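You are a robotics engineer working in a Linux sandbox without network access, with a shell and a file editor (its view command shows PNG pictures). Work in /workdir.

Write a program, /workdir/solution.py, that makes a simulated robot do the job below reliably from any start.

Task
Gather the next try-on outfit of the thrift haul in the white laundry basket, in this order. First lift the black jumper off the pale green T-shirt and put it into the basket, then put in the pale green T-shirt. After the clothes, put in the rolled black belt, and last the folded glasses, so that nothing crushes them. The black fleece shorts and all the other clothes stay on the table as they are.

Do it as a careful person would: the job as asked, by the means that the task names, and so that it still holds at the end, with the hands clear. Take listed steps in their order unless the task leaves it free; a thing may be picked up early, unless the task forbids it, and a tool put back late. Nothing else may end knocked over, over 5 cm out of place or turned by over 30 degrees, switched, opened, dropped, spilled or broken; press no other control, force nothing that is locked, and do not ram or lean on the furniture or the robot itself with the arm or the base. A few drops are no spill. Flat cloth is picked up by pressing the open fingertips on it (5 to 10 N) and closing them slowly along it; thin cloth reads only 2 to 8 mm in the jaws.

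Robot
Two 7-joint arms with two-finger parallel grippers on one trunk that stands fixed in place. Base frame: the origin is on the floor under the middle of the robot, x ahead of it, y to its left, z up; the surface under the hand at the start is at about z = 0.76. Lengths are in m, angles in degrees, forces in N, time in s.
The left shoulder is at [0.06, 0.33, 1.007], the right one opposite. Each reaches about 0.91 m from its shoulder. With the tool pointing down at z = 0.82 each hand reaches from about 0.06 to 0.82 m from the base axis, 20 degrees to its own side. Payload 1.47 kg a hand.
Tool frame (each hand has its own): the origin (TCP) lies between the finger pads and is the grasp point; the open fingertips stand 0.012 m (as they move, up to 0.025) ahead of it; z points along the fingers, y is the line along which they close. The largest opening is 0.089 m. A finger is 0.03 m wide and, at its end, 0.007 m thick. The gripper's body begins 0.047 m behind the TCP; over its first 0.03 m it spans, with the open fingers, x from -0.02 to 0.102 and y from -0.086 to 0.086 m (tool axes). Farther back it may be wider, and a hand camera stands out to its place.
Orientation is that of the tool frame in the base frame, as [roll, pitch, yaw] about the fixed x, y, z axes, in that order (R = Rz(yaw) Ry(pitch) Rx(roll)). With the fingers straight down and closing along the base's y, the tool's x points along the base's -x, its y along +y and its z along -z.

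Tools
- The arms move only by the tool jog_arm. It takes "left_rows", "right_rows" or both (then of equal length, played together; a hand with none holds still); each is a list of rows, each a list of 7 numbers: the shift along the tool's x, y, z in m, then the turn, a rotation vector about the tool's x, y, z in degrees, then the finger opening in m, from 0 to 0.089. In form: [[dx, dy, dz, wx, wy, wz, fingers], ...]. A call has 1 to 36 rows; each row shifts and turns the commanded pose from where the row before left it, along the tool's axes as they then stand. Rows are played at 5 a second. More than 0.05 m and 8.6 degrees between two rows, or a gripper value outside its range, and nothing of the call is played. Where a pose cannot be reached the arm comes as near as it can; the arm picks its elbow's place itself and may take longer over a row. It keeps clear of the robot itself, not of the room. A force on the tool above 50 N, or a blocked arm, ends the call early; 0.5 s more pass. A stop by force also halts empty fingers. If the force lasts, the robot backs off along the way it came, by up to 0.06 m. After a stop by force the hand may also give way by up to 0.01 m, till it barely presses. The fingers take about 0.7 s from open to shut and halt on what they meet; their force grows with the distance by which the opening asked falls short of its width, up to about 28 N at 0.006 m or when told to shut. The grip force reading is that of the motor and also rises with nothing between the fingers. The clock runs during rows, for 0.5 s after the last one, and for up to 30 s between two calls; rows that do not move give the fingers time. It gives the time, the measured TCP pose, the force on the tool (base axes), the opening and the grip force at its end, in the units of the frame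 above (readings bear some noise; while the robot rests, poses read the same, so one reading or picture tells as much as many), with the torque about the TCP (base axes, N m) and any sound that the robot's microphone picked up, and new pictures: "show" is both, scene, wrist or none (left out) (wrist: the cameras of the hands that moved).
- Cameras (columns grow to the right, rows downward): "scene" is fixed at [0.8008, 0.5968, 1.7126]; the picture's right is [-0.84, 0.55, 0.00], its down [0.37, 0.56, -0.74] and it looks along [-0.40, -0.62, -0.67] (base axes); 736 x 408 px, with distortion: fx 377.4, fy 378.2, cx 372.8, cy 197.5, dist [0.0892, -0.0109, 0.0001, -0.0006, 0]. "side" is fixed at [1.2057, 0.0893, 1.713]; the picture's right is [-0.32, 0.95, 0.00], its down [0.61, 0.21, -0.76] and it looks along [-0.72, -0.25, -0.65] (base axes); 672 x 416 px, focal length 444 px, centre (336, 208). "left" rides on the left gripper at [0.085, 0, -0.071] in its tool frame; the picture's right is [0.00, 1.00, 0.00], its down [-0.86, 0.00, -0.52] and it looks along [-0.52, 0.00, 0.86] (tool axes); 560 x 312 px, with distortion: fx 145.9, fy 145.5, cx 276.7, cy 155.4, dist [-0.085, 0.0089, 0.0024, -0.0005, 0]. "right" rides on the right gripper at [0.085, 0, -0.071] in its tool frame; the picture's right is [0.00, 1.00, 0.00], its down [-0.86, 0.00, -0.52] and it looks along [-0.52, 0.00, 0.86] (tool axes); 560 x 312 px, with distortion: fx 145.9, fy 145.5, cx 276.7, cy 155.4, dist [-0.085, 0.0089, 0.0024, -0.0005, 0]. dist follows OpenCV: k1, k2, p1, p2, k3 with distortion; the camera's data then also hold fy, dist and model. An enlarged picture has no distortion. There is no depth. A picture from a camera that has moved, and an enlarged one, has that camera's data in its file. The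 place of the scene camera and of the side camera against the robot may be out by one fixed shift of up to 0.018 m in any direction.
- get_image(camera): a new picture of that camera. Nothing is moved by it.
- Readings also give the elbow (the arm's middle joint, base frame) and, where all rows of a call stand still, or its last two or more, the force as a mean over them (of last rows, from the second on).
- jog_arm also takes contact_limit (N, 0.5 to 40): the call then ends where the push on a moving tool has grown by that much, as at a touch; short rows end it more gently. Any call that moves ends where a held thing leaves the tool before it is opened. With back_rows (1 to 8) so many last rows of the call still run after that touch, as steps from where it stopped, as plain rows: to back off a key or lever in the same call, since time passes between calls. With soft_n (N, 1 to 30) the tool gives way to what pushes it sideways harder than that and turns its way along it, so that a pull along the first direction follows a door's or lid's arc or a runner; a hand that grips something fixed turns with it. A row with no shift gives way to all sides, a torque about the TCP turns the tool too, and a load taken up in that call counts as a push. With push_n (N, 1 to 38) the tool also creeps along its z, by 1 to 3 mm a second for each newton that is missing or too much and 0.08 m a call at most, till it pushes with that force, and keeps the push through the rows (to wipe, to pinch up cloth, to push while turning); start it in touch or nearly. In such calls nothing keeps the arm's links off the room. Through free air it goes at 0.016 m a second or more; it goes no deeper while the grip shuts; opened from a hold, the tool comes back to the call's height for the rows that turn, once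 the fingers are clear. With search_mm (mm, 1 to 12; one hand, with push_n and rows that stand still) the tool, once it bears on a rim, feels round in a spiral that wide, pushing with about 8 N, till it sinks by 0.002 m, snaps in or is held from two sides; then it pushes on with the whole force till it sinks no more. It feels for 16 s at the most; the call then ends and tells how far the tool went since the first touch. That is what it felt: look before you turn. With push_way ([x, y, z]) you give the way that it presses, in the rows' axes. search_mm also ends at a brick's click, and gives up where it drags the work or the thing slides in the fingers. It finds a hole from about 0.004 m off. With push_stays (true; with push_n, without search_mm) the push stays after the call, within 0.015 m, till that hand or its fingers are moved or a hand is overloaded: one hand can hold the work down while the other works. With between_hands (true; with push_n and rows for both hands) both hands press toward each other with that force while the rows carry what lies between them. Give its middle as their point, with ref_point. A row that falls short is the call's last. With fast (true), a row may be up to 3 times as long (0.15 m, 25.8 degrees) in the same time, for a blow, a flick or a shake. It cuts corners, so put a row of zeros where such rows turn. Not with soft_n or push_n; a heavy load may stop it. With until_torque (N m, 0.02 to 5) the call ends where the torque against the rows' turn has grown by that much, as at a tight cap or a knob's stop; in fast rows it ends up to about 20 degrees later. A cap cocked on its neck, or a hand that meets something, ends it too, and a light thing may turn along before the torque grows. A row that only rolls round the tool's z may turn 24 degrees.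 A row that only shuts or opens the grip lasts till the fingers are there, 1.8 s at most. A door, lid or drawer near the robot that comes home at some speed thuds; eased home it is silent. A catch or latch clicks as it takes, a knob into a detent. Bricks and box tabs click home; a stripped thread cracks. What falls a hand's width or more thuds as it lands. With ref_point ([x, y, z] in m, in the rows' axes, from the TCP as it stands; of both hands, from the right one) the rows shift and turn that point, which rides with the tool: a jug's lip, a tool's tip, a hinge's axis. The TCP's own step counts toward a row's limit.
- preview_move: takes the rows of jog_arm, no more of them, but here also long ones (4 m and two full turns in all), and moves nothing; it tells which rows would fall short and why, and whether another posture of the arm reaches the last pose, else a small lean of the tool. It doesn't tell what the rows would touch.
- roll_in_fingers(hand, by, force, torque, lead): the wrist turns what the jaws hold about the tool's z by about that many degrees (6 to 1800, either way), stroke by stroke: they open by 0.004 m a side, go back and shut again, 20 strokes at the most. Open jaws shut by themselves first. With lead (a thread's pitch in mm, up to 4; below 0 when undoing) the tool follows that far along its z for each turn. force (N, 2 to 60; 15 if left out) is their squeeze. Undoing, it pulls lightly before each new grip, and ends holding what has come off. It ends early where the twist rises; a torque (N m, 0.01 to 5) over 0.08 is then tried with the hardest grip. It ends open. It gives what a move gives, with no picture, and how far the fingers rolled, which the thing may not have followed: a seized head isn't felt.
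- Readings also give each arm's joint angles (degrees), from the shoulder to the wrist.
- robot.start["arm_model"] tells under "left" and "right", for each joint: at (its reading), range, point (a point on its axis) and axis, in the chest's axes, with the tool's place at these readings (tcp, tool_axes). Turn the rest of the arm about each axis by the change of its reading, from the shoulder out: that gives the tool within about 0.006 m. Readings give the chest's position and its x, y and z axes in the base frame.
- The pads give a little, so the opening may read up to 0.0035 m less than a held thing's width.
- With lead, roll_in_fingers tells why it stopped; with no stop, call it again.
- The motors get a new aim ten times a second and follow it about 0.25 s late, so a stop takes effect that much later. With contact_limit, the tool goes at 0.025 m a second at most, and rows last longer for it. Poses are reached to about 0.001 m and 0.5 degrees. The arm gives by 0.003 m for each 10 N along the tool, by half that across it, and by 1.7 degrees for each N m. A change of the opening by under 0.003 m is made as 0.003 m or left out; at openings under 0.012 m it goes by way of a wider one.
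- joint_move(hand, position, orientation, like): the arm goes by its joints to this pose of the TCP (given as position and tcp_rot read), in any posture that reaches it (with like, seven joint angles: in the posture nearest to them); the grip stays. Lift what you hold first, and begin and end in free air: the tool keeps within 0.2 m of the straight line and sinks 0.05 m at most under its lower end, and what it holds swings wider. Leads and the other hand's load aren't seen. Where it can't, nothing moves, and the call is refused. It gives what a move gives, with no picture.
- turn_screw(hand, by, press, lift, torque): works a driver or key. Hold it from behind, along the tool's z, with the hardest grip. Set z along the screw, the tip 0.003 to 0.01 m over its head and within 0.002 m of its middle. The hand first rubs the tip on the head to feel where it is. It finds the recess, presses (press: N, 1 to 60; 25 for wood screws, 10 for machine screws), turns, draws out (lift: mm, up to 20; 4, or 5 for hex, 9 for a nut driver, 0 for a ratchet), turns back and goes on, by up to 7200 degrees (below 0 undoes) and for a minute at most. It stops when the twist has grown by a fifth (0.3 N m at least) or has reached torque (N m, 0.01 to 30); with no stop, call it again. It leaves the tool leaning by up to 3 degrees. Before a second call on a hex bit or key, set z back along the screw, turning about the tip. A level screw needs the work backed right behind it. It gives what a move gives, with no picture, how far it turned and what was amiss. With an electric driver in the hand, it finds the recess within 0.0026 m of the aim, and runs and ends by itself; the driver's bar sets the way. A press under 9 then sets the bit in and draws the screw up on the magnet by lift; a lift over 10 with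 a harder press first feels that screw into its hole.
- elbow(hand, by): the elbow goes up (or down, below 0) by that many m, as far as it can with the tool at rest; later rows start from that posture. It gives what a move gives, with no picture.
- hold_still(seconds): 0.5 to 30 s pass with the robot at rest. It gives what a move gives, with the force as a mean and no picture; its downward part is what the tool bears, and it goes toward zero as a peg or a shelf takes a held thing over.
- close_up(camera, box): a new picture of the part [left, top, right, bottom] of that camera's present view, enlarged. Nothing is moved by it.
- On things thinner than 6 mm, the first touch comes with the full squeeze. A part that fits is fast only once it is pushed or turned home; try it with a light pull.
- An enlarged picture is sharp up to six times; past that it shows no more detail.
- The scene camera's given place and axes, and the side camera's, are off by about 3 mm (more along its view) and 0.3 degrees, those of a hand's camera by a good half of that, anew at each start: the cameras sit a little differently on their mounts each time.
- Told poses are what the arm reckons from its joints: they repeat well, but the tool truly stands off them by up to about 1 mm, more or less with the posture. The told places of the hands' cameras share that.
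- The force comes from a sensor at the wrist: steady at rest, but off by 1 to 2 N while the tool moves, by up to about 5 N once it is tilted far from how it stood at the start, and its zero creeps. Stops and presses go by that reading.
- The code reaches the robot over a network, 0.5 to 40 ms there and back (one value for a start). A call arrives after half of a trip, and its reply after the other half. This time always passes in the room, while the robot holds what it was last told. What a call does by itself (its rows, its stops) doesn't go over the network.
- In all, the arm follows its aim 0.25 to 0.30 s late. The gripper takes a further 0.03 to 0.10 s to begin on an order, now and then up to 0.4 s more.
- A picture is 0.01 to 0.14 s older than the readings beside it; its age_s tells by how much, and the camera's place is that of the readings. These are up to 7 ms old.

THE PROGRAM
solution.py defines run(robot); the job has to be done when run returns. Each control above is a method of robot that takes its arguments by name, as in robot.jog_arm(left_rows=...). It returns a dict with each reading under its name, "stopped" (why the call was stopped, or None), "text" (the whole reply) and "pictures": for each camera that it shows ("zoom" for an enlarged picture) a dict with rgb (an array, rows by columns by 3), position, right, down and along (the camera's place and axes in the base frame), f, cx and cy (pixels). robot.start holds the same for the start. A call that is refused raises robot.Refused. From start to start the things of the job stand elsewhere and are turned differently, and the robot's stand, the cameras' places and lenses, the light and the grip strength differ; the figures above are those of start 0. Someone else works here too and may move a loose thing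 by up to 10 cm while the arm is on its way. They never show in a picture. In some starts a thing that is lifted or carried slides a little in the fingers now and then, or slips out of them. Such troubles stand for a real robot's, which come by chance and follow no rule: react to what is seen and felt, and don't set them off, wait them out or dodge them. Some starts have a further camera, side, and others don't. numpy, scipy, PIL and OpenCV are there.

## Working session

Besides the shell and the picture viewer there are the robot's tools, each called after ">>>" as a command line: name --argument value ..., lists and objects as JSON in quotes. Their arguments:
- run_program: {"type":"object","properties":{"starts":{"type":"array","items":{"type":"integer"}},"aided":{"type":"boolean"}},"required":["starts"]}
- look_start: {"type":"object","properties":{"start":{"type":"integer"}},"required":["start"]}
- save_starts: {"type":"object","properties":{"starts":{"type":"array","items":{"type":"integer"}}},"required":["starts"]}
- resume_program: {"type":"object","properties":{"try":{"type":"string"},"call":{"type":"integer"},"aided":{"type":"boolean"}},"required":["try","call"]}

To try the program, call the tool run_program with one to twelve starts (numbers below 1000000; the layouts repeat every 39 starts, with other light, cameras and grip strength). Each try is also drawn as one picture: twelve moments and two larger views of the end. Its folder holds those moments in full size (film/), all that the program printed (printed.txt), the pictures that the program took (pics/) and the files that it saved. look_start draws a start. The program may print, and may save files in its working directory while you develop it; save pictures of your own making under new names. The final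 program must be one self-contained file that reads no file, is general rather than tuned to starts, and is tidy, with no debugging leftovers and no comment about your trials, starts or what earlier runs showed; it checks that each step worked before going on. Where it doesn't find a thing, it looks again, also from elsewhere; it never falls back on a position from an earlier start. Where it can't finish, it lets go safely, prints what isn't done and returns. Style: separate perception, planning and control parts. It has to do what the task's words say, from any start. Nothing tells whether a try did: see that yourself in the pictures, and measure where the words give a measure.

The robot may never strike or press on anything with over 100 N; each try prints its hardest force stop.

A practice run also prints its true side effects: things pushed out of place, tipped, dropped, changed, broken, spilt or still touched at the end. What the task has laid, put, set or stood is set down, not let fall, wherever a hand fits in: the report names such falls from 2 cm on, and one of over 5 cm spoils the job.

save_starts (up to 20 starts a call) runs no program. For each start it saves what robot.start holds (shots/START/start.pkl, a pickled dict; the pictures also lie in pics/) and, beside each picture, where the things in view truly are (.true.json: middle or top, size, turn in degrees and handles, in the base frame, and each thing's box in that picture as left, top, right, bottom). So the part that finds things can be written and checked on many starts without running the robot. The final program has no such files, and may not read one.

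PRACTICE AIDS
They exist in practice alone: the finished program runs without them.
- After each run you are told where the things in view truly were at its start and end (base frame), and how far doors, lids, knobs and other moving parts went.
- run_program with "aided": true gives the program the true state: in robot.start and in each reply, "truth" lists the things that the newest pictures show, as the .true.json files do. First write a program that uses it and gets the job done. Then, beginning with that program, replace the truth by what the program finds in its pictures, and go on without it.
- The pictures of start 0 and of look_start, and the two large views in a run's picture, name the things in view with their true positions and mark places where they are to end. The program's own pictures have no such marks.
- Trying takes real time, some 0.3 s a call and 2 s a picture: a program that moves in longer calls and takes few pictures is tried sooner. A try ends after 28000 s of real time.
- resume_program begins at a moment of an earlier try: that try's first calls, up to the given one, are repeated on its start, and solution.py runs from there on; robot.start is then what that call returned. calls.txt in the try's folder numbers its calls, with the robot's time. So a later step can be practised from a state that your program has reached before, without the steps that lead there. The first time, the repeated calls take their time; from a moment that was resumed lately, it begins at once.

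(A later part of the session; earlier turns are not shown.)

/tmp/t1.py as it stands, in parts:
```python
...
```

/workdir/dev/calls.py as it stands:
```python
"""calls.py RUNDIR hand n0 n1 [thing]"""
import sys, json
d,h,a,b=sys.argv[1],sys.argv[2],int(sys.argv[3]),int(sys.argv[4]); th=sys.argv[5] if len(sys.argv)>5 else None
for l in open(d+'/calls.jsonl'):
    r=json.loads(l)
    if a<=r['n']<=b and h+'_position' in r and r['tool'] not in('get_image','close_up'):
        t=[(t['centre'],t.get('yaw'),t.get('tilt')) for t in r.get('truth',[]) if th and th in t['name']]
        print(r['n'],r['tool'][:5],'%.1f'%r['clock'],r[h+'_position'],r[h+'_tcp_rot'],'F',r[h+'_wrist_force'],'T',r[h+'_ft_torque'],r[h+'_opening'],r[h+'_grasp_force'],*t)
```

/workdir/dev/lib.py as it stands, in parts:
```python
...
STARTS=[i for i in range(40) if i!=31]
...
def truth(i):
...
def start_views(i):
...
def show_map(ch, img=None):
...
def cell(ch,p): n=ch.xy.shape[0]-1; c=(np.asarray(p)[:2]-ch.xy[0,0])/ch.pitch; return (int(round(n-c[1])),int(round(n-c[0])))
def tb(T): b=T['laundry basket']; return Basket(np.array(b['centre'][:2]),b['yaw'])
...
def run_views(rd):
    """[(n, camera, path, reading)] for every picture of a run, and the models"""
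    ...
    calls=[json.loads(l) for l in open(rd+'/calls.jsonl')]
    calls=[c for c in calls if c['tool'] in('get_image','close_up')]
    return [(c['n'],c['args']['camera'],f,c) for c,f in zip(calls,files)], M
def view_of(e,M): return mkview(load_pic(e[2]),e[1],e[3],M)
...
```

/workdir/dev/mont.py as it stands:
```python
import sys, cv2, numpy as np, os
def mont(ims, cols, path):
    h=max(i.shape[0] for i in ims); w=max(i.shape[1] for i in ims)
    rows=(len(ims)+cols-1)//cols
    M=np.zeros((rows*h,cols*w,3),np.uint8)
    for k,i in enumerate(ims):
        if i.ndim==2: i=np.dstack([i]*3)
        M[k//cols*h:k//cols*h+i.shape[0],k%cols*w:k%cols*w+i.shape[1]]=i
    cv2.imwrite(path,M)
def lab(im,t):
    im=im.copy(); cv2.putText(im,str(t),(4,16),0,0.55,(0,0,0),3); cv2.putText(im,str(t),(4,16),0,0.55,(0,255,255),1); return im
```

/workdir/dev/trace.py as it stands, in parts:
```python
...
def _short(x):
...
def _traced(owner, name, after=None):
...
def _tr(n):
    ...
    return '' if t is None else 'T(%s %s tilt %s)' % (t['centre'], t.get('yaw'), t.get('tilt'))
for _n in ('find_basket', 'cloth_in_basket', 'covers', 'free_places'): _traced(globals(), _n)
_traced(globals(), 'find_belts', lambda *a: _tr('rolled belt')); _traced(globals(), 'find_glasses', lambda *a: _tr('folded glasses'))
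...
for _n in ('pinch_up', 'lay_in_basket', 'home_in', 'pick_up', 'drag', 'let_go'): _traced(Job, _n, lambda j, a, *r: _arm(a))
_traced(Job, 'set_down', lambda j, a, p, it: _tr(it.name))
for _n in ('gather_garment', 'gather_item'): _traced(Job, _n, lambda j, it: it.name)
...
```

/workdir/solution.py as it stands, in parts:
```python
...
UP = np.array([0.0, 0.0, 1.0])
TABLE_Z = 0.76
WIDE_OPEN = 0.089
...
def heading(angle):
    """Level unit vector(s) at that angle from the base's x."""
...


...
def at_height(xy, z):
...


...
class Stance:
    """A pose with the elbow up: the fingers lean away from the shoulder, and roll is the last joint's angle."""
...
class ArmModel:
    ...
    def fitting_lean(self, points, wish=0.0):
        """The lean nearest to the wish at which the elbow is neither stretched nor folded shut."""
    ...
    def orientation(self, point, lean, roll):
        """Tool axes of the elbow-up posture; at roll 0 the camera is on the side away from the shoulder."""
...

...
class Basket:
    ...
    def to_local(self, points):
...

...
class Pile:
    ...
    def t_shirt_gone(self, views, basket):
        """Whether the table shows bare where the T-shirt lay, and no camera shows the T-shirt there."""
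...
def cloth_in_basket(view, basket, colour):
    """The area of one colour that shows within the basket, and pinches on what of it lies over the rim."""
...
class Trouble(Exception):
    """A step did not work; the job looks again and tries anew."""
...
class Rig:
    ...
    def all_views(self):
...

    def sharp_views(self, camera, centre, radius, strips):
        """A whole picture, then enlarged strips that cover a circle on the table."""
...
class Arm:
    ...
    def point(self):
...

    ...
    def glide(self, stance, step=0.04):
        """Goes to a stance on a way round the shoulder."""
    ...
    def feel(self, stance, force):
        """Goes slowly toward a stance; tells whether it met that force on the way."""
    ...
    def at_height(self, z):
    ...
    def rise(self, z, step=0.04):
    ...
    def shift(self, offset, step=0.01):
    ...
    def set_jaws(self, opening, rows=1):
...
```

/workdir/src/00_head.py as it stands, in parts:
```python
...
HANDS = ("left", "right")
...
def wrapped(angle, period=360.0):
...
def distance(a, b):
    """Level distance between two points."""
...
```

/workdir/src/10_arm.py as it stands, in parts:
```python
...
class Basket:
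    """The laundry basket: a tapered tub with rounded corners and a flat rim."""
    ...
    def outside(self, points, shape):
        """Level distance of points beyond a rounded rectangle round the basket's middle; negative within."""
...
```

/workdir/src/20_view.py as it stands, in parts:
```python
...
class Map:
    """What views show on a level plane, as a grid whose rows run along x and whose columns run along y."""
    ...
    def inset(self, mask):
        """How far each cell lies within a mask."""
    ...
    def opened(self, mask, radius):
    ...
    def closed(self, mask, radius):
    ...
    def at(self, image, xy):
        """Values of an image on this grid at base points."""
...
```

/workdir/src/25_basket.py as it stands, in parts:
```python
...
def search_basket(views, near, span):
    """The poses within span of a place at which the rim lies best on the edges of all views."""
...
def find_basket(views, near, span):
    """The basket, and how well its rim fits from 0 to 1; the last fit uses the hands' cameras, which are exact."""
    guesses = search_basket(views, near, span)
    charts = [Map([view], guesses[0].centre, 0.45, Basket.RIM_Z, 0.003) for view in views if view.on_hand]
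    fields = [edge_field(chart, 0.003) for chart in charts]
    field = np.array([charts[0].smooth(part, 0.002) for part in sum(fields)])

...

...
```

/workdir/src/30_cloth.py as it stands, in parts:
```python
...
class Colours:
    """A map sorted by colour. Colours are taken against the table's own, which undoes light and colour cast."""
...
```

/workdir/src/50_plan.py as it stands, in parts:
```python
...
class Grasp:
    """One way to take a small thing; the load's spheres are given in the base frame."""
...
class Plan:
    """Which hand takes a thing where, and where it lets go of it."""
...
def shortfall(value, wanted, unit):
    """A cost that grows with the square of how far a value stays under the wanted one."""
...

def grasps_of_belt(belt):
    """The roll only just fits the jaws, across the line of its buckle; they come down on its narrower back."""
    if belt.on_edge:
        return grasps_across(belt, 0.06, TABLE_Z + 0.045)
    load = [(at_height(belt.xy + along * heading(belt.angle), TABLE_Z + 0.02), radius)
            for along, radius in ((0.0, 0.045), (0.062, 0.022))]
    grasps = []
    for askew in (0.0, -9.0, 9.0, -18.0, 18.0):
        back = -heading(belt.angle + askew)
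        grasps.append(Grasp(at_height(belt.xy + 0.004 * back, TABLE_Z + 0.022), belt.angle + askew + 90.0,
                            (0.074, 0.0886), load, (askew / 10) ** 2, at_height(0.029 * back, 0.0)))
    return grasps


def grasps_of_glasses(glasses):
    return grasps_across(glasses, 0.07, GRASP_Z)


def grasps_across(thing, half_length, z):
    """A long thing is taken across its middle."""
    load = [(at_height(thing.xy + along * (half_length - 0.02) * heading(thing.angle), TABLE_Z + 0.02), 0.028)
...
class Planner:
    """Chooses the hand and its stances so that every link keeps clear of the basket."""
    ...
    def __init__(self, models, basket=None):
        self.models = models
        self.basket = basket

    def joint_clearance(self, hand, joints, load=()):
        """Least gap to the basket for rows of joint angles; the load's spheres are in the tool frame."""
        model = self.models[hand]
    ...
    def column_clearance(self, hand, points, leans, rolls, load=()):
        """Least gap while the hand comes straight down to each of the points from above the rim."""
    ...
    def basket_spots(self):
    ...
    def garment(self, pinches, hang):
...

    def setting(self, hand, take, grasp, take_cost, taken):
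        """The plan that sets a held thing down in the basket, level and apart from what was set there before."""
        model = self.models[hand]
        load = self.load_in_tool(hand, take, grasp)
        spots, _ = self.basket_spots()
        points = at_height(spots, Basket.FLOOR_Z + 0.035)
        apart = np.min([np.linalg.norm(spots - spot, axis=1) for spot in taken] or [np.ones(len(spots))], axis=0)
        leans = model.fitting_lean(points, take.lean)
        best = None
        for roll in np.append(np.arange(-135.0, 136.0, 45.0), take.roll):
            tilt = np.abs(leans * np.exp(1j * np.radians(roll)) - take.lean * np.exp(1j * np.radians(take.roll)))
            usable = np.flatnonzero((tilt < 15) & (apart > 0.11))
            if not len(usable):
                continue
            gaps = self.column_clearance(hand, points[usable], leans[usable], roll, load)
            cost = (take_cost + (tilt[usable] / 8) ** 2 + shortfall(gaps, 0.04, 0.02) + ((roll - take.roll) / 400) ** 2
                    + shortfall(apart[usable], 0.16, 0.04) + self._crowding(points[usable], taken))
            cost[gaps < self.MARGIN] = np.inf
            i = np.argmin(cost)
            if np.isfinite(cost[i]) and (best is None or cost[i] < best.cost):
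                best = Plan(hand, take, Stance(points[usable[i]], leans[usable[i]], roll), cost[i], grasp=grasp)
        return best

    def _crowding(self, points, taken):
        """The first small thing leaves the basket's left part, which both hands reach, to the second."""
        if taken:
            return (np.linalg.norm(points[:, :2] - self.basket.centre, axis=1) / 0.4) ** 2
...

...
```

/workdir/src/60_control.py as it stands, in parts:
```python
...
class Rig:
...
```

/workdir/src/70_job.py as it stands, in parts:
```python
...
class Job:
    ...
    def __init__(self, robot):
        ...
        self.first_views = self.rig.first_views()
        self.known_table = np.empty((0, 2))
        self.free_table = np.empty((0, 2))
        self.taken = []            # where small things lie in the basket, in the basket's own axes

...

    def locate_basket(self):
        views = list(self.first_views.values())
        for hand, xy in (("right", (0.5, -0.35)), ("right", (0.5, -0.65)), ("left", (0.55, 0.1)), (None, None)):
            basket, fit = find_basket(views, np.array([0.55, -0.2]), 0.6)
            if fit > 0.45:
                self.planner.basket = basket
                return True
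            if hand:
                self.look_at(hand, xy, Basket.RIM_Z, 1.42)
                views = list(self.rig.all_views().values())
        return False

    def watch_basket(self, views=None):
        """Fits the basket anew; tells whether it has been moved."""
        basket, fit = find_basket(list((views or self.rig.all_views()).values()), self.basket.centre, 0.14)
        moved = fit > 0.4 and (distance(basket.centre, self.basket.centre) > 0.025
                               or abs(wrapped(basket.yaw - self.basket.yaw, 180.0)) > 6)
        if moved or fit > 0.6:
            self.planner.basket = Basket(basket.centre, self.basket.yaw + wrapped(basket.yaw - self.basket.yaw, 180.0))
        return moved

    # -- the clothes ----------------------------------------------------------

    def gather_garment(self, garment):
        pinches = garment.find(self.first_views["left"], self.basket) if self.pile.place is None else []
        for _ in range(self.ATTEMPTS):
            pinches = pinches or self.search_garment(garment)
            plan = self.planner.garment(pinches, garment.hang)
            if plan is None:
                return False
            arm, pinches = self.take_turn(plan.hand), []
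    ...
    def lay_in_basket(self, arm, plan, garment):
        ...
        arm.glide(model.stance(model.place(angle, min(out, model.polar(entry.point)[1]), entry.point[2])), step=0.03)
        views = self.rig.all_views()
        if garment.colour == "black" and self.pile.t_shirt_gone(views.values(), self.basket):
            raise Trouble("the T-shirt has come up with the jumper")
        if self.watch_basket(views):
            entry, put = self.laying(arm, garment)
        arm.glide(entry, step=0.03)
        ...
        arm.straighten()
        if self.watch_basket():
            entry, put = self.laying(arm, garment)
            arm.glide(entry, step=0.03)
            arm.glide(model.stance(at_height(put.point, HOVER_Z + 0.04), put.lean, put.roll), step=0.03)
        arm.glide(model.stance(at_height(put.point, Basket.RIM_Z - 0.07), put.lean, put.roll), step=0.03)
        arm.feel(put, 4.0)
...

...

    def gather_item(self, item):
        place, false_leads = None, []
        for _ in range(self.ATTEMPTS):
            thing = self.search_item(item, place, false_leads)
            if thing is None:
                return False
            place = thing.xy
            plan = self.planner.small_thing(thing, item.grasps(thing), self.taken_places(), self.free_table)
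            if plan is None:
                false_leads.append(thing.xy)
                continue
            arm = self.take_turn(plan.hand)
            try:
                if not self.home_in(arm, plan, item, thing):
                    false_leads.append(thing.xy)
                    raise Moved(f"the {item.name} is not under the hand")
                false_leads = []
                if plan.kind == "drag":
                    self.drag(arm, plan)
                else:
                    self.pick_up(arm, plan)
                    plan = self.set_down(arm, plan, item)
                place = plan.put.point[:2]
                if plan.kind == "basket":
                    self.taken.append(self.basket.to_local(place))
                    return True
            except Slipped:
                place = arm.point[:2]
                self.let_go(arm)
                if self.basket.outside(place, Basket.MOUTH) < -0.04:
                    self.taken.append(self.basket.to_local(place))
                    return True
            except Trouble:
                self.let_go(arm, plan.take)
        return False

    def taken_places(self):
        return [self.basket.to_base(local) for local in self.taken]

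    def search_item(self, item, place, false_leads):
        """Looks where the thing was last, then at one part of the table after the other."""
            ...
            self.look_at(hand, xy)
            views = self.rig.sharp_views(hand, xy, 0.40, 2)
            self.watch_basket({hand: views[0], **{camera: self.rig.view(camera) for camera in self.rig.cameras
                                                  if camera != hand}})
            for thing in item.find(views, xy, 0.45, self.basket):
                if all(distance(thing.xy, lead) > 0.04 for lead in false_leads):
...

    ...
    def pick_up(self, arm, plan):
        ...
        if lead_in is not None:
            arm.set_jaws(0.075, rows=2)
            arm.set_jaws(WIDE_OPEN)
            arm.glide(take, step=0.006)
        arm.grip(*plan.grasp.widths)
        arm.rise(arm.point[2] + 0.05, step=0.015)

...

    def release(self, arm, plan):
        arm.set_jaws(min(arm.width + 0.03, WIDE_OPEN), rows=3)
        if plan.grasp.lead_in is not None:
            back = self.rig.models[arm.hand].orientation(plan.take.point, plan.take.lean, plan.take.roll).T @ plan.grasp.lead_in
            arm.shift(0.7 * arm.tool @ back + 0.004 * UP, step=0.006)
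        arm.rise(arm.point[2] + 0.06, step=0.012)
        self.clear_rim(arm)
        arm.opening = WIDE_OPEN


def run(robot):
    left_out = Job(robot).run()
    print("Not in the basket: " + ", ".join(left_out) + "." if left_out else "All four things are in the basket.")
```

```bash
cd /workdir; python3 - <<'E'
p='dev/lib.py'; s=open(p).read()
s=s.replace("""    calls=[c for c in calls if c['tool'] in('get_image','close_up')]
""","""    last=s
    for c in calls:
        if 'left_position' in c: last=dict(c)
        else: c.update({k:v for k,v in last.items() if k.startswith(('left_','right_'))})
    calls=[c for c in calls if c['tool'] in('get_image','close_up')]
""")
open(p,'w').write(s)
E
sed -i 's/Pool(4)/Pool(2)/' /tmp/t1.py; time python3 /tmp/t1.py
```

```text
/workdir/runs/011_start0
 ref scene [-10.  -5.] -0.5 f0.74 side [-1. -4.] -0.7 f0.83
scene: -6,3,-1(0.43) 1,1,0(0.70) -0,-0,-0(0.77) -119,154,-32(0.35) 1,2,-0(0.67) -0,1,-0(0.74) -0,0,-0(0.74) 1,1,0(0.71) 1,1,-1(0.71) -0,0,-0(0.73) -0,0,0(0.73) 0,1,-0(0.72) -0,1,0(0.68) 
side: 0,-0,-0(0.82) -0,-1,0(0.72) -0,-0,0(0.85) -0,-0,0(0.85) 0,-1,0(0.70) 0,-0,-0(0.82) 0,-0,-0(0.83) 0,-0,0(0.78) 1,-1,-0(0.79) 0,-0,-0(0.83) 0,0,0(0.83) 0,-0,0(0.80) 0,-0,0(0.78) 
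/workdir/runs/011_start13
 ref scene [ 4. 18.] 0.1 f0.66 side [-8.  8.] 0.3 f0.80
scene: -1,0,0(0.78) -1,-1,-0(0.68) -1,-0,-0(0.80) -1,-1,-0(0.74) -1,-0,-0(0.71) -1,1,0(0.78) -1,1,0(0.78) -1,1,0(0.76) -1,1,0(0.76) -1,1,0(0.75) -1,1,0(0.74) -0,1,0(0.62) -1,1,0(0.77) -1,1,0(0.79) 
side: -0,-0,0(0.74) -0,-0,0(0.78) -1,-0,0(0.81) -1,-0,0(0.81) -0,0,0(0.78) -1,-0,0(0.77) -0,-0,0(0.78) -0,-0,0(0.77) -0,-0,0(0.77) -0,-0,0(0.77) 1,1,1(0.78) 1,1,0(0.77) -0,1,0(0.77) 0,1,0(0.77) 
/workdir/runs/011_start16
 ref scene [7. 4.] 0.2 f0.81 side [ 8. 18.] 0.2 f0.80
scene: 0,0,-0(0.82) -0,-1,0(0.78) -0,-0,0(0.84) -0,-0,0(0.84) 1,-0,-0(0.78) 0,0,-1(0.82) 0,0,-1(0.82) 0,0,-1(0.82) 0,0,-1(0.82) 1,1,0(0.81) 1,-1,-0(0.80) 0,0,-0(0.83) 1,-0,-0(0.82) 1,-1,-0(0.83) 
side: -1,-0,0(0.54) -0,-0,0(0.77) -0,-1,0(0.84) -1,-0,0(0.72) 0,-1,0(0.77) 0,-0,-0(0.83) 0,-0,-0(0.83) 0,-0,-0(0.83) 0,-0,-0(0.83) 0,0,-0(0.82) -0,-0,0(0.80) 0,-0,-0(0.83) 0,-1,-0(0.81) 0,-1,0(0.79) 
/workdir/runs/011_start2
 ref scene [ -6. -13.] -0.2 f0.79 side [ -1. -12.] -0.2 f0.87
scene: 0,2,0(0.41) -0,0,-0(0.77) 0,-1,-0(0.81) -74,119,-34(0.38) -0,0,0(0.76) 0,1,-0(0.79) -0,0,-0(0.80) 0,1,-0(0.82) 0,2,0(0.79) -0,0,0(0.80) 0,0,-0(0.78) 0,1,-0(0.77) 1,-0,-0(0.74) 
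side: -0,-0,0(0.87) -0,-0,-0(0.86) -0,-0,-0(0.88) -0,-0,-0(0.88) 0,0,-0(0.85) 0,-0,-0(0.87) 0,-0,-0(0.87) 0,-0,-0(0.84) -0,-0,-0(0.83) -0,-0,-0(0.86) -0,-0,-0(0.86) -0,-0,-0(0.83) -0,-0,-0(0.84) 
/workdir/runs/011_start32
 ref scene [-4. -8.] -0.7 f0.85 side [ 2. -3.] -0.3 f0.75
scene: -0,-0,0(0.85) 0,0,-0(0.84) -0,-0,0(0.86) -0,-0,0(0.86) 0,0,-0(0.81) -0,-0,-0(0.84) -0,-0,-0(0.84) -0,-0,-0(0.84) -0,-0,-0(0.84) -0,-0,-0(0.84) -0,-0,-0(0.84) -0,-0,-0(0.84) 0,-0,-0(0.84) -0,-0,-0(0.84) 
side: 0,0,0(0.51) -0,0,-0(0.82) -1,-0,0(0.82) 85,-103,-89(0.37) 1,-0,0(0.79) -1,0,0(0.80) -1,-0,0(0.83) -1,0,0(0.83) -1,0,0(0.83) -1,0,0(0.83) -1,-0,0(0.83) -1,0,0(0.83) -1,0,0(0.83) -1,0,0(0.82) 
/workdir/runs/011_start35
 ref scene [-7.  1.] 0.6 f0.82 side [-10.   5.] 0.2 f0.72
scene: 0,-0,0(0.81) 0,-1,0(0.76) -1,0,0(0.83) -1,-0,0(0.84) 0,-1,-0(0.74) 1,0,0(0.80) 1,0,0(0.80) 1,0,0(0.80) 1,0,0(0.80) 1,0,0(0.80) 1,0,0(0.80) 1,0,0(0.80) 1,0,0(0.80) 1,0,0(0.80) 
side: 64,-75,72(0.32) -0,1,-0(0.56) -0,-0,0(0.73) 107,87,89(0.36) 0,2,-1(0.55) -0,-0,-0(0.73) -0,-0,-0(0.73) 0,-0,0(0.73) 0,-0,0(0.72) -0,-0,-0(0.72) -0,-0,-0(0.72) 0,-0,0(0.72) -0,-0,-0(0.73) -0,-0,-0(0.73) 
real	0m43.599s
user	1m25.218s
sys	0m0.726s
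```

```bash
cd /workdir; cat > /tmp/t2.py <<'E'
import sys; sys.path.insert(0,'/workdir/dev')
from lib import *
def job(rd):
    E,M=run_views(rd); i=int(rd.split('start')[-1])%39; B=tb(truth(i)); out=rd[-8:]+' '
    for e in E:
        if e[1] in HANDS and e[3]['tool']=='get_image' and e[3][e[1]+'_position'][2]>1.3 and e[0]<110:
            v=view_of(e,M); el=np.degrees(np.arctan2(v.position[2]-Basket.RIM_Z,distance(v.position,B.centre)))
            if el<30: continue
            b,f=find_basket([v],B.centre,.14); d=(b.centre-B.centre)*1000
            out+='%s%d e%.0f:%.0f,%.0f,%.1f(%.2f) '%(e[1][0],e[0],el,*d,wrapped(b.yaw-B.yaw,180),f)
    return out
from multiprocessing import Pool
cv2.setNumThreads(1)
print(*Pool(2).map(job,sorted(glob.glob('/workdir/runs/011_*'))),sep='\n')
E
time python3 /tmp/t2.py
```

```text
1_start0 l11 e49:9,-4,-1.0(0.35) r12 e45:1,3,-0.3(0.80) r20 e45:0,3,0.1(0.75) l30 e66:2,-3,-0.9(0.78) r31 e45:1,3,-0.2(0.83) l36 e36:0,1,-1.8(0.81) l46 e44:2,-8,-0.7(0.77) r47 e45:1,3,-0.3(0.85) r55 e45:1,3,-0.2(0.73) l65 e66:2,-4,-0.9(0.77) r66 e45:1,3,-0.3(0.84) l70 e38:-1,2,-1.1(0.57) r73 e45:1,3,-0.3(0.84) r93 e45:1,2,-0.0(0.85) r101 e45:1,3,-0.3(0.84) l109 e38:-2,3,-1.6(0.58) 
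_start13 l10 e52:-81,-105,89.3(0.28) r11 e41:-0,-3,1.0(0.80) r19 e41:-1,-3,0.8(0.81) l29 e74:1,0,-0.1(0.84) r30 e41:-1,-3,1.0(0.81) l35 e37:4,4,0.2(0.81) l44 e48:8,-3,-0.0(0.58) r45 e41:-1,-3,1.0(0.81) r53 e41:-1,-3,0.8(0.81) l63 e74:1,0,-0.1(0.83) r64 e41:-1,-3,1.0(0.82) l68 e46:1,4,-0.2(0.86) r71 e41:-1,-3,1.0(0.81) l87 e42:0,4,0.1(0.72) r90 e41:-1,-3,1.0(0.81) l104 e42:0,3,0.3(0.70) r107 e41:-1,-3,1.0(0.81) 
_start16 l11 e47:6,-8,-0.8(0.56) r12 e50:0,-0,0.4(0.77) r20 e50:-0,0,0.7(0.74) l30 e64:2,-2,0.2(0.78) r31 e50:-0,-0,0.3(0.79) l36 e34:0,5,-0.7(0.81) l45 e42:2,-3,0.5(0.76) r46 e50:-0,0,0.6(0.81) r54 e50:-0,1,0.6(0.81) l64 e64:2,1,0.1(0.80) r65 e50:0,0,0.6(0.82) l69 e36:2,5,0.1(0.59) r72 e50:-0,0,0.5(0.81) l90 e44:-0,4,-0.1(0.39) r93 e50:-0,0,0.6(0.81) 
1_start2 r12 e59:157,-26,-89.0(0.11) r28 e77:-1,3,-0.2(0.84) l34 e35:-1,8,-0.7(0.62) r46 e54:-1,4,-0.4(0.43) r63 e77:-1,3,-0.2(0.84) l68 e34:-94,92,1.6(0.26) r71 e37:-2,4,-0.7(0.85) l109 e34:-94,91,2.3(0.27) 
_start32 r12 e69:123,16,-20.6(0.12) r30 e87:2,2,-0.5(0.84) l36 e37:5,8,-0.6(0.85) l45 e45:9,2,-0.4(0.79) r46 e50:4,3,0.6(0.80) r54 e50:5,2,0.2(0.76) l64 e65:5,-2,-0.6(0.83) r65 e50:4,3,0.4(0.81) l69 e36:3,8,-0.6(0.58) r72 e50:4,3,0.4(0.81) l86 e42:104,90,-89.2(0.28) r89 e50:4,3,0.5(0.81) l103 e42:104,89,-89.9(0.28) r106 e50:4,3,0.5(0.81) 
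_start35 l11 e46:8,-9,1.7(0.53) r12 e41:1,-1,0.3(0.83) r20 e41:4,-0,0.8(0.72) l30 e65:14,1,0.3(0.75) r31 e41:1,-0,0.4(0.84) l36 e33:4,-0,0.6(0.79) l46 e41:10,-8,1.4(0.72) r47 e41:1,-0,0.3(0.86) r55 e41:4,-0,0.7(0.74) l65 e65:13,-0,1.1(0.75) r66 e41:2,-0,0.8(0.84) l70 e39:4,-1,0.8(0.52) r73 e41:1,-1,0.8(0.84) r97 e41:8,-1,0.7(0.87) 
real	0m22.295s
user	0m41.136s
sys	0m0.463s
```

```bash
cd /workdir; python3 - <<'E'
def sub(p, a, b):
    s=open(p).read(); assert s.count(a)==1, (p, a, s.count(a)); open(p,'w').write(s.replace(a,b))
# basket watch
sub('src/25_basket.py','''    """The basket, and how well its rim fits from 0 to 1; the last fit uses the hands' cameras, which are exact."""
    guesses = search_basket(views, near, span)
    charts = [Map([view], guesses[0].centre, 0.45, Basket.RIM_Z, 0.003) for view in views if view.on_hand]
''','''    """The basket, and how well its rim fits from 0 to 1; the last fit prefers the hands' cameras, which are exact."""
    guesses = search_basket(views, near, span)
    charts = [Map([view], guesses[0].centre, 0.45, Basket.RIM_Z, 0.003)
              for view in [view for view in views if view.on_hand] or views]
''')
s=open('src/25_basket.py').read()
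s+='''

class BasketWatch:
    """Follows the basket with the fixed cameras. They are off by a steady shift, so they tell just how it has moved."""

    GOOD_FIT = 0.52

    def __init__(self, basket, views):
        self.origin = basket
        fits = {camera: find_basket([view], basket.centre, 0.06) for camera, view in views.items() if not view.on_hand}
        self.seen_as = {camera: seen for camera, (seen, fit) in fits.items() if fit > self.GOOD_FIT}

    def place(self, camera, view, near):
        """Where the basket stands by that camera's view; None if too much of it is hidden."""
        (seen, fit), before = find_basket([view], near, 0.15), self.seen_as[camera]
        if fit < self.GOOD_FIT:
            return None
        return Basket(self.origin.centre + seen.centre - before.centre,
                      self.origin.yaw + wrapped(seen.yaw - before.yaw, 180.0))
'''
open('src/25_basket.py','w').write(s)
s=open('src/30_cloth.py').read()
s+='''

def depths_in_heap(view, basket, spots):
    """How far within the outline of the clothes in the basket each spot lies; negative on the bare floor."""
    z = Basket.FLOOR_Z + 0.04
    colours = Colours(view, basket.centre, 0.32, z)
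    chart = colours.chart
    at_rim = chart.xy + (view.position[:2] - chart.xy) * (Basket.RIM_Z - z) / (view.position[2] - z)
    hidden = ~chart.seen | (basket.outside(at_rim, Basket.MOUTH) > 0)
    heap = chart.closed(chart.opened(colours.black | colours.green, 0.008) | hidden, 0.02)
    return chart.at(chart.inset(heap) - chart.inset(~heap), spots)
'''
open('src/30_cloth.py','w').write(s)
E
cat > /tmp/t3.py <<'E'
import sys; sys.path.insert(0,'/workdir/dev')
from lib import *
ims=[]
for rd,n in (('0',65),('13',63),('16',64),('2',63),('32',64),('35',65)):
    rd='/workdir/runs/011_start'+rd; E,M=run_views(rd); B=tb(truth(int(rd.split('start')[-1])))
    v=view_of([e for e in E if e[0]==n][0],M); P=Planner(M,B); spots,_=P.basket_spots()
    d=depths_in_heap(v,B,spots); ch=Map([v],B.centre,.32,Basket.FLOOR_Z+.04,.0016); im=show_map(ch)
    for p,x in zip(spots,d): cv2.circle(im,cell(ch,p),2,(0,255,0) if x<-.045 else (0,255,255) if x<0 else (0,0,255) if x<.07 else (255,128,0),-1)
    ims.append(im)
mont(ims,3,'/workdir/out/a.png')
out=''
for i in STARTS:
    B=tb(truth(i)); v=start_views(i)
    b,f=find_basket([v['scene']],B.centre,.06); out+='%d:%.0f/%.2f '%(i,1000*distance(b.centre,B.centre),f)
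print(out)
E
python3 /tmp/t3.py
```

```text
0:11/0.74 1:3/0.77 2:14/0.79 3:6/0.81 4:8/0.78 5:16/0.72 6:5/0.87 7:15/0.83 8:17/0.89 9:2/0.75 10:23/0.78 11:14/0.76 12:7/0.75 13:18/0.65 14:9/0.87 15:14/0.80 16:8/0.81 17:10/0.81 18:10/0.75 19:10/0.80 20:15/0.83 21:17/0.76 22:20/0.77 23:2/0.84 24:13/0.89 25:7/0.81 26:16/0.79 27:8/0.84 28:14/0.86 29:6/0.86 30:16/0.85 32:9/0.85 33:10/0.80 34:7/0.73 35:7/0.82 36:18/0.76 37:8/0.75 38:8/0.63 39:16/0.86 
```

View /workdir/out/a.png

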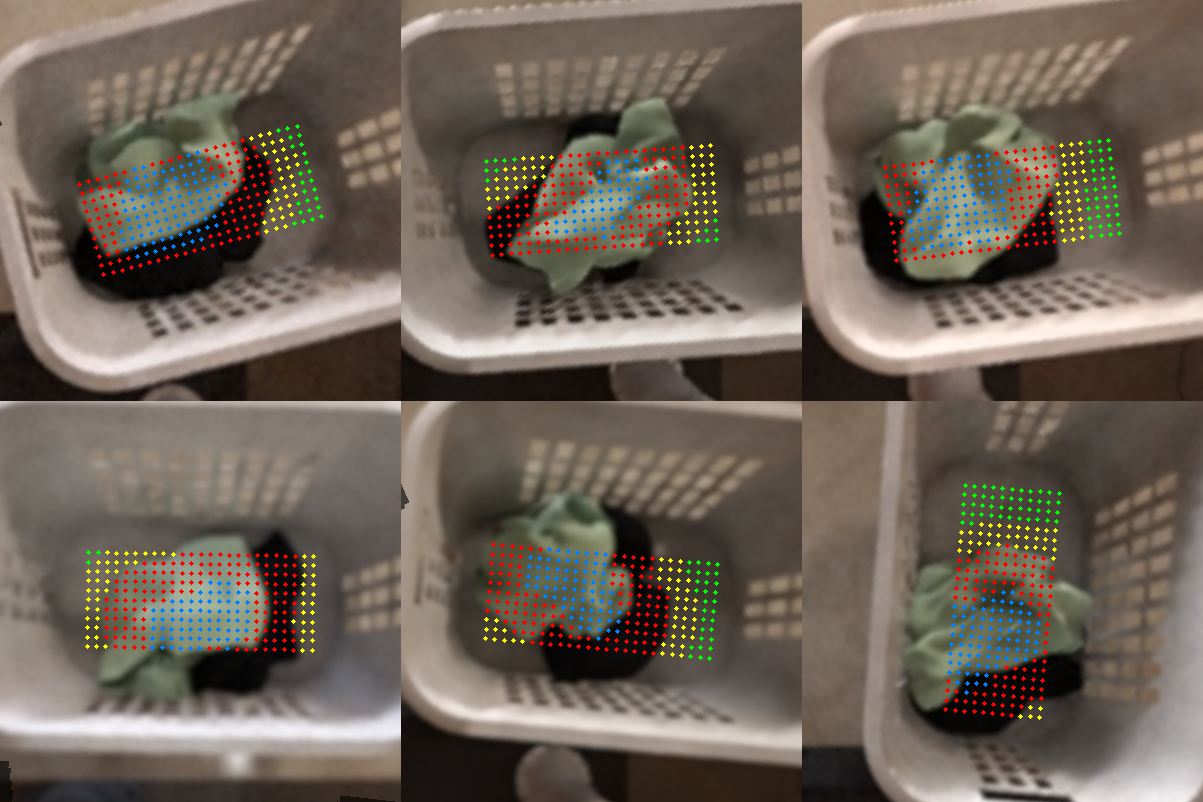

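```bash
cd /workdir; cat > dev/ed.py <<'E'
def sub(p, a, b):
    p='/workdir/'+p; s=open(p).read(); assert s.count(a)==1, (p, a, s.count(a)); open(p,'w').write(s.replace(a,b))
def between(p, a, b, new):
    """replace from the start of a up to (not including) b"""
    p='/workdir/'+p; s=open(p).read(); assert s.count(a)==1, (p,a,s.count(a)); i=s.index(a); j=s.index(b,i+len(a)) if b else len(s); open(p,'w').write(s[:i]+new+s[j:])
E
python3 - <<'E'
import sys; sys.path.insert(0,'dev')
from ed import *
P='src/50_plan.py'
between(P,'def grasps_of_belt(belt):','def grasps_of_glasses','''def grasps_of_belt(belt):
    """The roll only just fits the jaws, best across the line of its buckle; they come down on its narrower back."""
    if belt.on_edge:
        return grasps_across(belt, 0.06, TABLE_Z + 0.045)
    load = [(at_height(belt.xy + along * heading(belt.angle), TABLE_Z + 0.02), radius)
            for along, radius in ((0.0, 0.045), (0.062, 0.022))]
    grasps = []
    for askew, cost in ((0.0, 0.0), (-4.0, 0.4), (4.0, 0.4), (-10.0, 2.5), (10.0, 2.5), (-26.0, 3.0), (26.0, 3.0)):
        back = -heading(belt.angle + askew)
        grasps.append(Grasp(at_height(belt.xy + 0.003 * back, TABLE_Z + 0.024), belt.angle + askew + 90.0,
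                            (0.074, 0.1), load, cost, at_height(0.039 * back, 0.0)))
    return grasps


def slide_onto_roll(width):
    """How far the jaws have to slide to the roll's middle, once their edges have met it at that opening."""
    return np.sqrt(max(0.044 ** 2 - (width / 2) ** 2, 0.0)) + 0.012


''')
sub(P,'''        self.basket = basket

''','''        self.basket = basket
        self.heap_depths = 0.0     # for each of the basket's spots, how far it lies within the heap of clothes

''')
between(P,'    def setting(self, hand, take','    def _crowding','''    def setting(self, hand, take, grasp, take_cost, taken):
        """The plan that sets a held thing down in the basket: level, low, and apart from what was set there before."""
        model = self.models[hand]
        load = self.load_in_tool(hand, take, grasp)
        spots, _ = self.basket_spots()
        points = at_height(spots, Basket.FLOOR_Z + 0.035)
        apart = np.min([np.linalg.norm(spots - spot, axis=1) for spot in taken] or [np.ones(len(spots))], axis=0)
        leans = model.fitting_lean(points, take.lean)
        on_heap = 1.5 * np.clip((self.heap_depths + 0.045) / 0.1, 0, 1) + np.zeros(len(spots))
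        options = []
        for roll in np.append(np.arange(-135.0, 136.0, 45.0), take.roll):
            tilt = np.abs(leans * np.exp(1j * np.radians(roll)) - take.lean * np.exp(1j * np.radians(take.roll)))
            usable = np.flatnonzero((tilt < 15) & (apart > 0.11))
            if not len(usable):
                continue
            gaps = self.column_clearance(hand, points[usable], leans[usable], roll, load)
            cost = (take_cost + (tilt[usable] / 8) ** 2 + shortfall(gaps, 0.04, 0.02) + ((roll - take.roll) / 400) ** 2
                    + shortfall(apart[usable], 0.16, 0.04) + self._crowding(points[usable], taken))
            liking = np.where(gaps > self.MARGIN, cost + on_heap[usable] + shortfall(gaps, 0.035, 0.01), np.inf)
            i = np.argmin(liking)
            if np.isfinite(liking[i]):
                put = Stance(points[usable[i]], leans[usable[i]], roll)
                options.append((liking[i], Plan(hand, take, put, cost[i], grasp=grasp)))
        return min(options, key=lambda option: option[0])[1] if options else None

''')
J='src/70_job.py'
between(J,'    def locate_basket(self):','    # -- the clothes','''    def locate_basket(self):
        """Finds the basket, from other places if need be, and then takes its exact place from right above it."""
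        views = self.first_views
        for hand, xy in (("right", (0.5, -0.35)), ("right", (0.5, -0.65)), ("left", (0.55, 0.1)), (None, None)):
            basket, fit = find_basket(list(views.values()), np.array([0.55, -0.2]), 0.6)
            if fit > 0.45:
                self.planner.basket = basket
                self.look_at("right", basket.centre, Basket.RIM_Z, 1.40)
                views = self.rig.all_views()
                basket, fit = find_basket([views["right"]], basket.centre, 0.15)
                if fit > 0.5:
                    self.planner.basket, self.watch = basket, BasketWatch(basket, views)
                    return True
            if hand:
                self.look_at(hand, xy, Basket.RIM_Z, 1.42)
                views = self.rig.all_views()
        return False

    def watch_basket(self):
        """Tells whether the basket has been moved, and takes note of its new place."""
        for camera in self.watch.seen_as:
            basket = self.watch.place(camera, self.rig.view(camera), self.basket.centre)
            if basket:
                moved = distance(basket.centre, self.basket.centre) > 0.008 or abs(basket.yaw - self.basket.yaw) > 2.5
                if moved:
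                    self.planner.basket = basket
                return moved
        return False

''')
sub(J,'''        self.known_table = np.empty((0, 2))
''','''        self.watch = None
''')
sub(J,'''        views = self.rig.all_views()
        if garment.colour == "black" and self.pile.t_shirt_gone(views.values(), self.basket):
            raise Trouble("the T-shirt has come up with the jumper")
        if self.watch_basket(views):
''','''        if garment.colour == "black" and self.pile.t_shirt_gone(self.rig.all_views().values(), self.basket):
            raise Trouble("the T-shirt has come up with the jumper")
        if self.watch_basket():
''')
sub(J,'''        views = self.rig.all_views()
        self.watch_basket(views)
        area, over_rim = cloth_in_basket(views[hand], self.basket, garment.colour)
''','''        self.watch_basket()
        view = self.rig.view(hand)
        self.planner.heap_depths = depths_in_heap(view, self.basket, self.planner.basket_spots()[0])
        area, over_rim = cloth_in_basket(view, self.basket, garment.colour)
''')
sub(J,'''            views = self.rig.sharp_views(hand, xy, 0.40, 2)
            self.watch_basket({hand: views[0], **{camera: self.rig.view(camera) for camera in self.rig.cameras
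                                                  if camera != hand}})
''','''            self.watch_basket()
            views = self.rig.sharp_views(hand, xy, 0.40, 2)
''')
between(J,'    def gather_item(self, item):','    def taken_places','''    def gather_item(self, item):
        place, false_leads, failed, may_be_in = None, [], [], False
        for _ in range(self.ATTEMPTS):
            thing = self.search_item(item, place, false_leads)
            if thing is None:
                return may_be_in
            place, may_be_in = thing.xy, False
            grasps = item.grasps(thing)
            for grasp in grasps:
                grasp.cost += 2.0 * sum(abs(wrapped(grasp.closing - closing, 180.0)) < 8 for closing in failed)
            plan = self.planner.small_thing(thing, grasps, self.taken_places(), self.free_table)
            if plan is None:
                false_leads.append(thing.xy)
                continue
            arm = self.take_turn(plan.hand)
            try:
                if not self.home_in(arm, plan, item, thing):
                    false_leads.append(thing.xy)
                    raise Moved(f"the {item.name} is not under the hand")
                false_leads = []
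                if plan.kind == "drag":
                    self.drag(arm, plan)
                else:
                    self.pick_up(arm, plan)
                    plan = self.set_down(arm, plan, item)
                place, failed = plan.put.point[:2], []
                if plan.kind == "basket":
                    self.taken.append(self.basket.to_local(place))
                    return True
            except Slipped:
                place = arm.point[:2]
                self.let_go(arm)
                if self.basket.outside(place, Basket.MOUTH) < -0.06:
                    self.taken.append(self.basket.to_local(place))
                    return True
                may_be_in = self.basket.outside(place, Basket.MOUTH) < 0.08
            except Trouble as trouble:
                if plan.grasp and not isinstance(trouble, Moved):
                    failed.append(plan.grasp.closing)
                self.let_go(arm, plan.take)
        return False

''')
sub(J,'''            arm.set_jaws(0.075, rows=2)
            arm.set_jaws(WIDE_OPEN)
            arm.glide(take, step=0.006)
''','''            arm.set_jaws(0.062, rows=4)
            slide = -lead_in / np.linalg.norm(lead_in) * slide_onto_roll(arm.width)
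            arm.set_jaws(WIDE_OPEN)
            arm.shift(slide, step=0.006)
''')
between(J,'    def release(self, arm, plan):','\n\ndef run','''    def release(self, arm, plan):
        """Opens the jaws and draws them off the thing; a squeeze above it shows whether it has stayed behind."""
        low, held = arm.stance, arm.width
        for _ in range(3):
            arm.set_jaws(min(held + 0.03, WIDE_OPEN), rows=3)
            if plan.grasp.lead_in is not None:
                tool_at_take = arm.model.orientation(plan.take.point, plan.take.lean, plan.take.roll)
                arm.shift(0.5 * arm.tool @ tool_at_take.T @ plan.grasp.lead_in + 0.004 * UP, step=0.006)
            arm.rise(arm.point[2] + 0.075, step=0.012)
            arm.set_jaws(held - 0.015)
            if arm.width < held - 0.008:
                arm.opening = WIDE_OPEN
                self.clear_rim(arm)
                return
            arm.feel(low, 4.0)
        raise Trouble("the thing does not leave the jaws")
''')
sub('dev/trace.py',"_traced(Job, 'set_down'","_traced(BasketWatch, 'place'); _traced(Job, 'locate_basket', lambda j: _short(j.basket) + _tr('laundry basket'))\n_traced(Job, 'set_down'")
sub('dev/trace.py',"('find_basket', 'cloth_in_basket'","('cloth_in_basket'")
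E
cat src/*.py dev/spy.py dev/trace.py > solution.py; python3 -c "import solution"; python3 dev/plan_test.py 2>&1 | cut -c1-200 | tail -42
```

```text
0 l 2.4 l0 rim 0.17 l> 4.0 l0 | 1 r 0.0 l0 rim 0.37 r 0.1 l0 | 2 r 0.0 l0 rim 0.17 l> 4.1 l0 | 3 r 0.5 l0 rim 0.16 l> 4.1 l0 | 4 r 0.0 l0 rim 0.21 l> 4.1 l0 | 5 r 0.0 l0 rim 0.20 l> 4.0 l0 | 6 l 2.9 l
```

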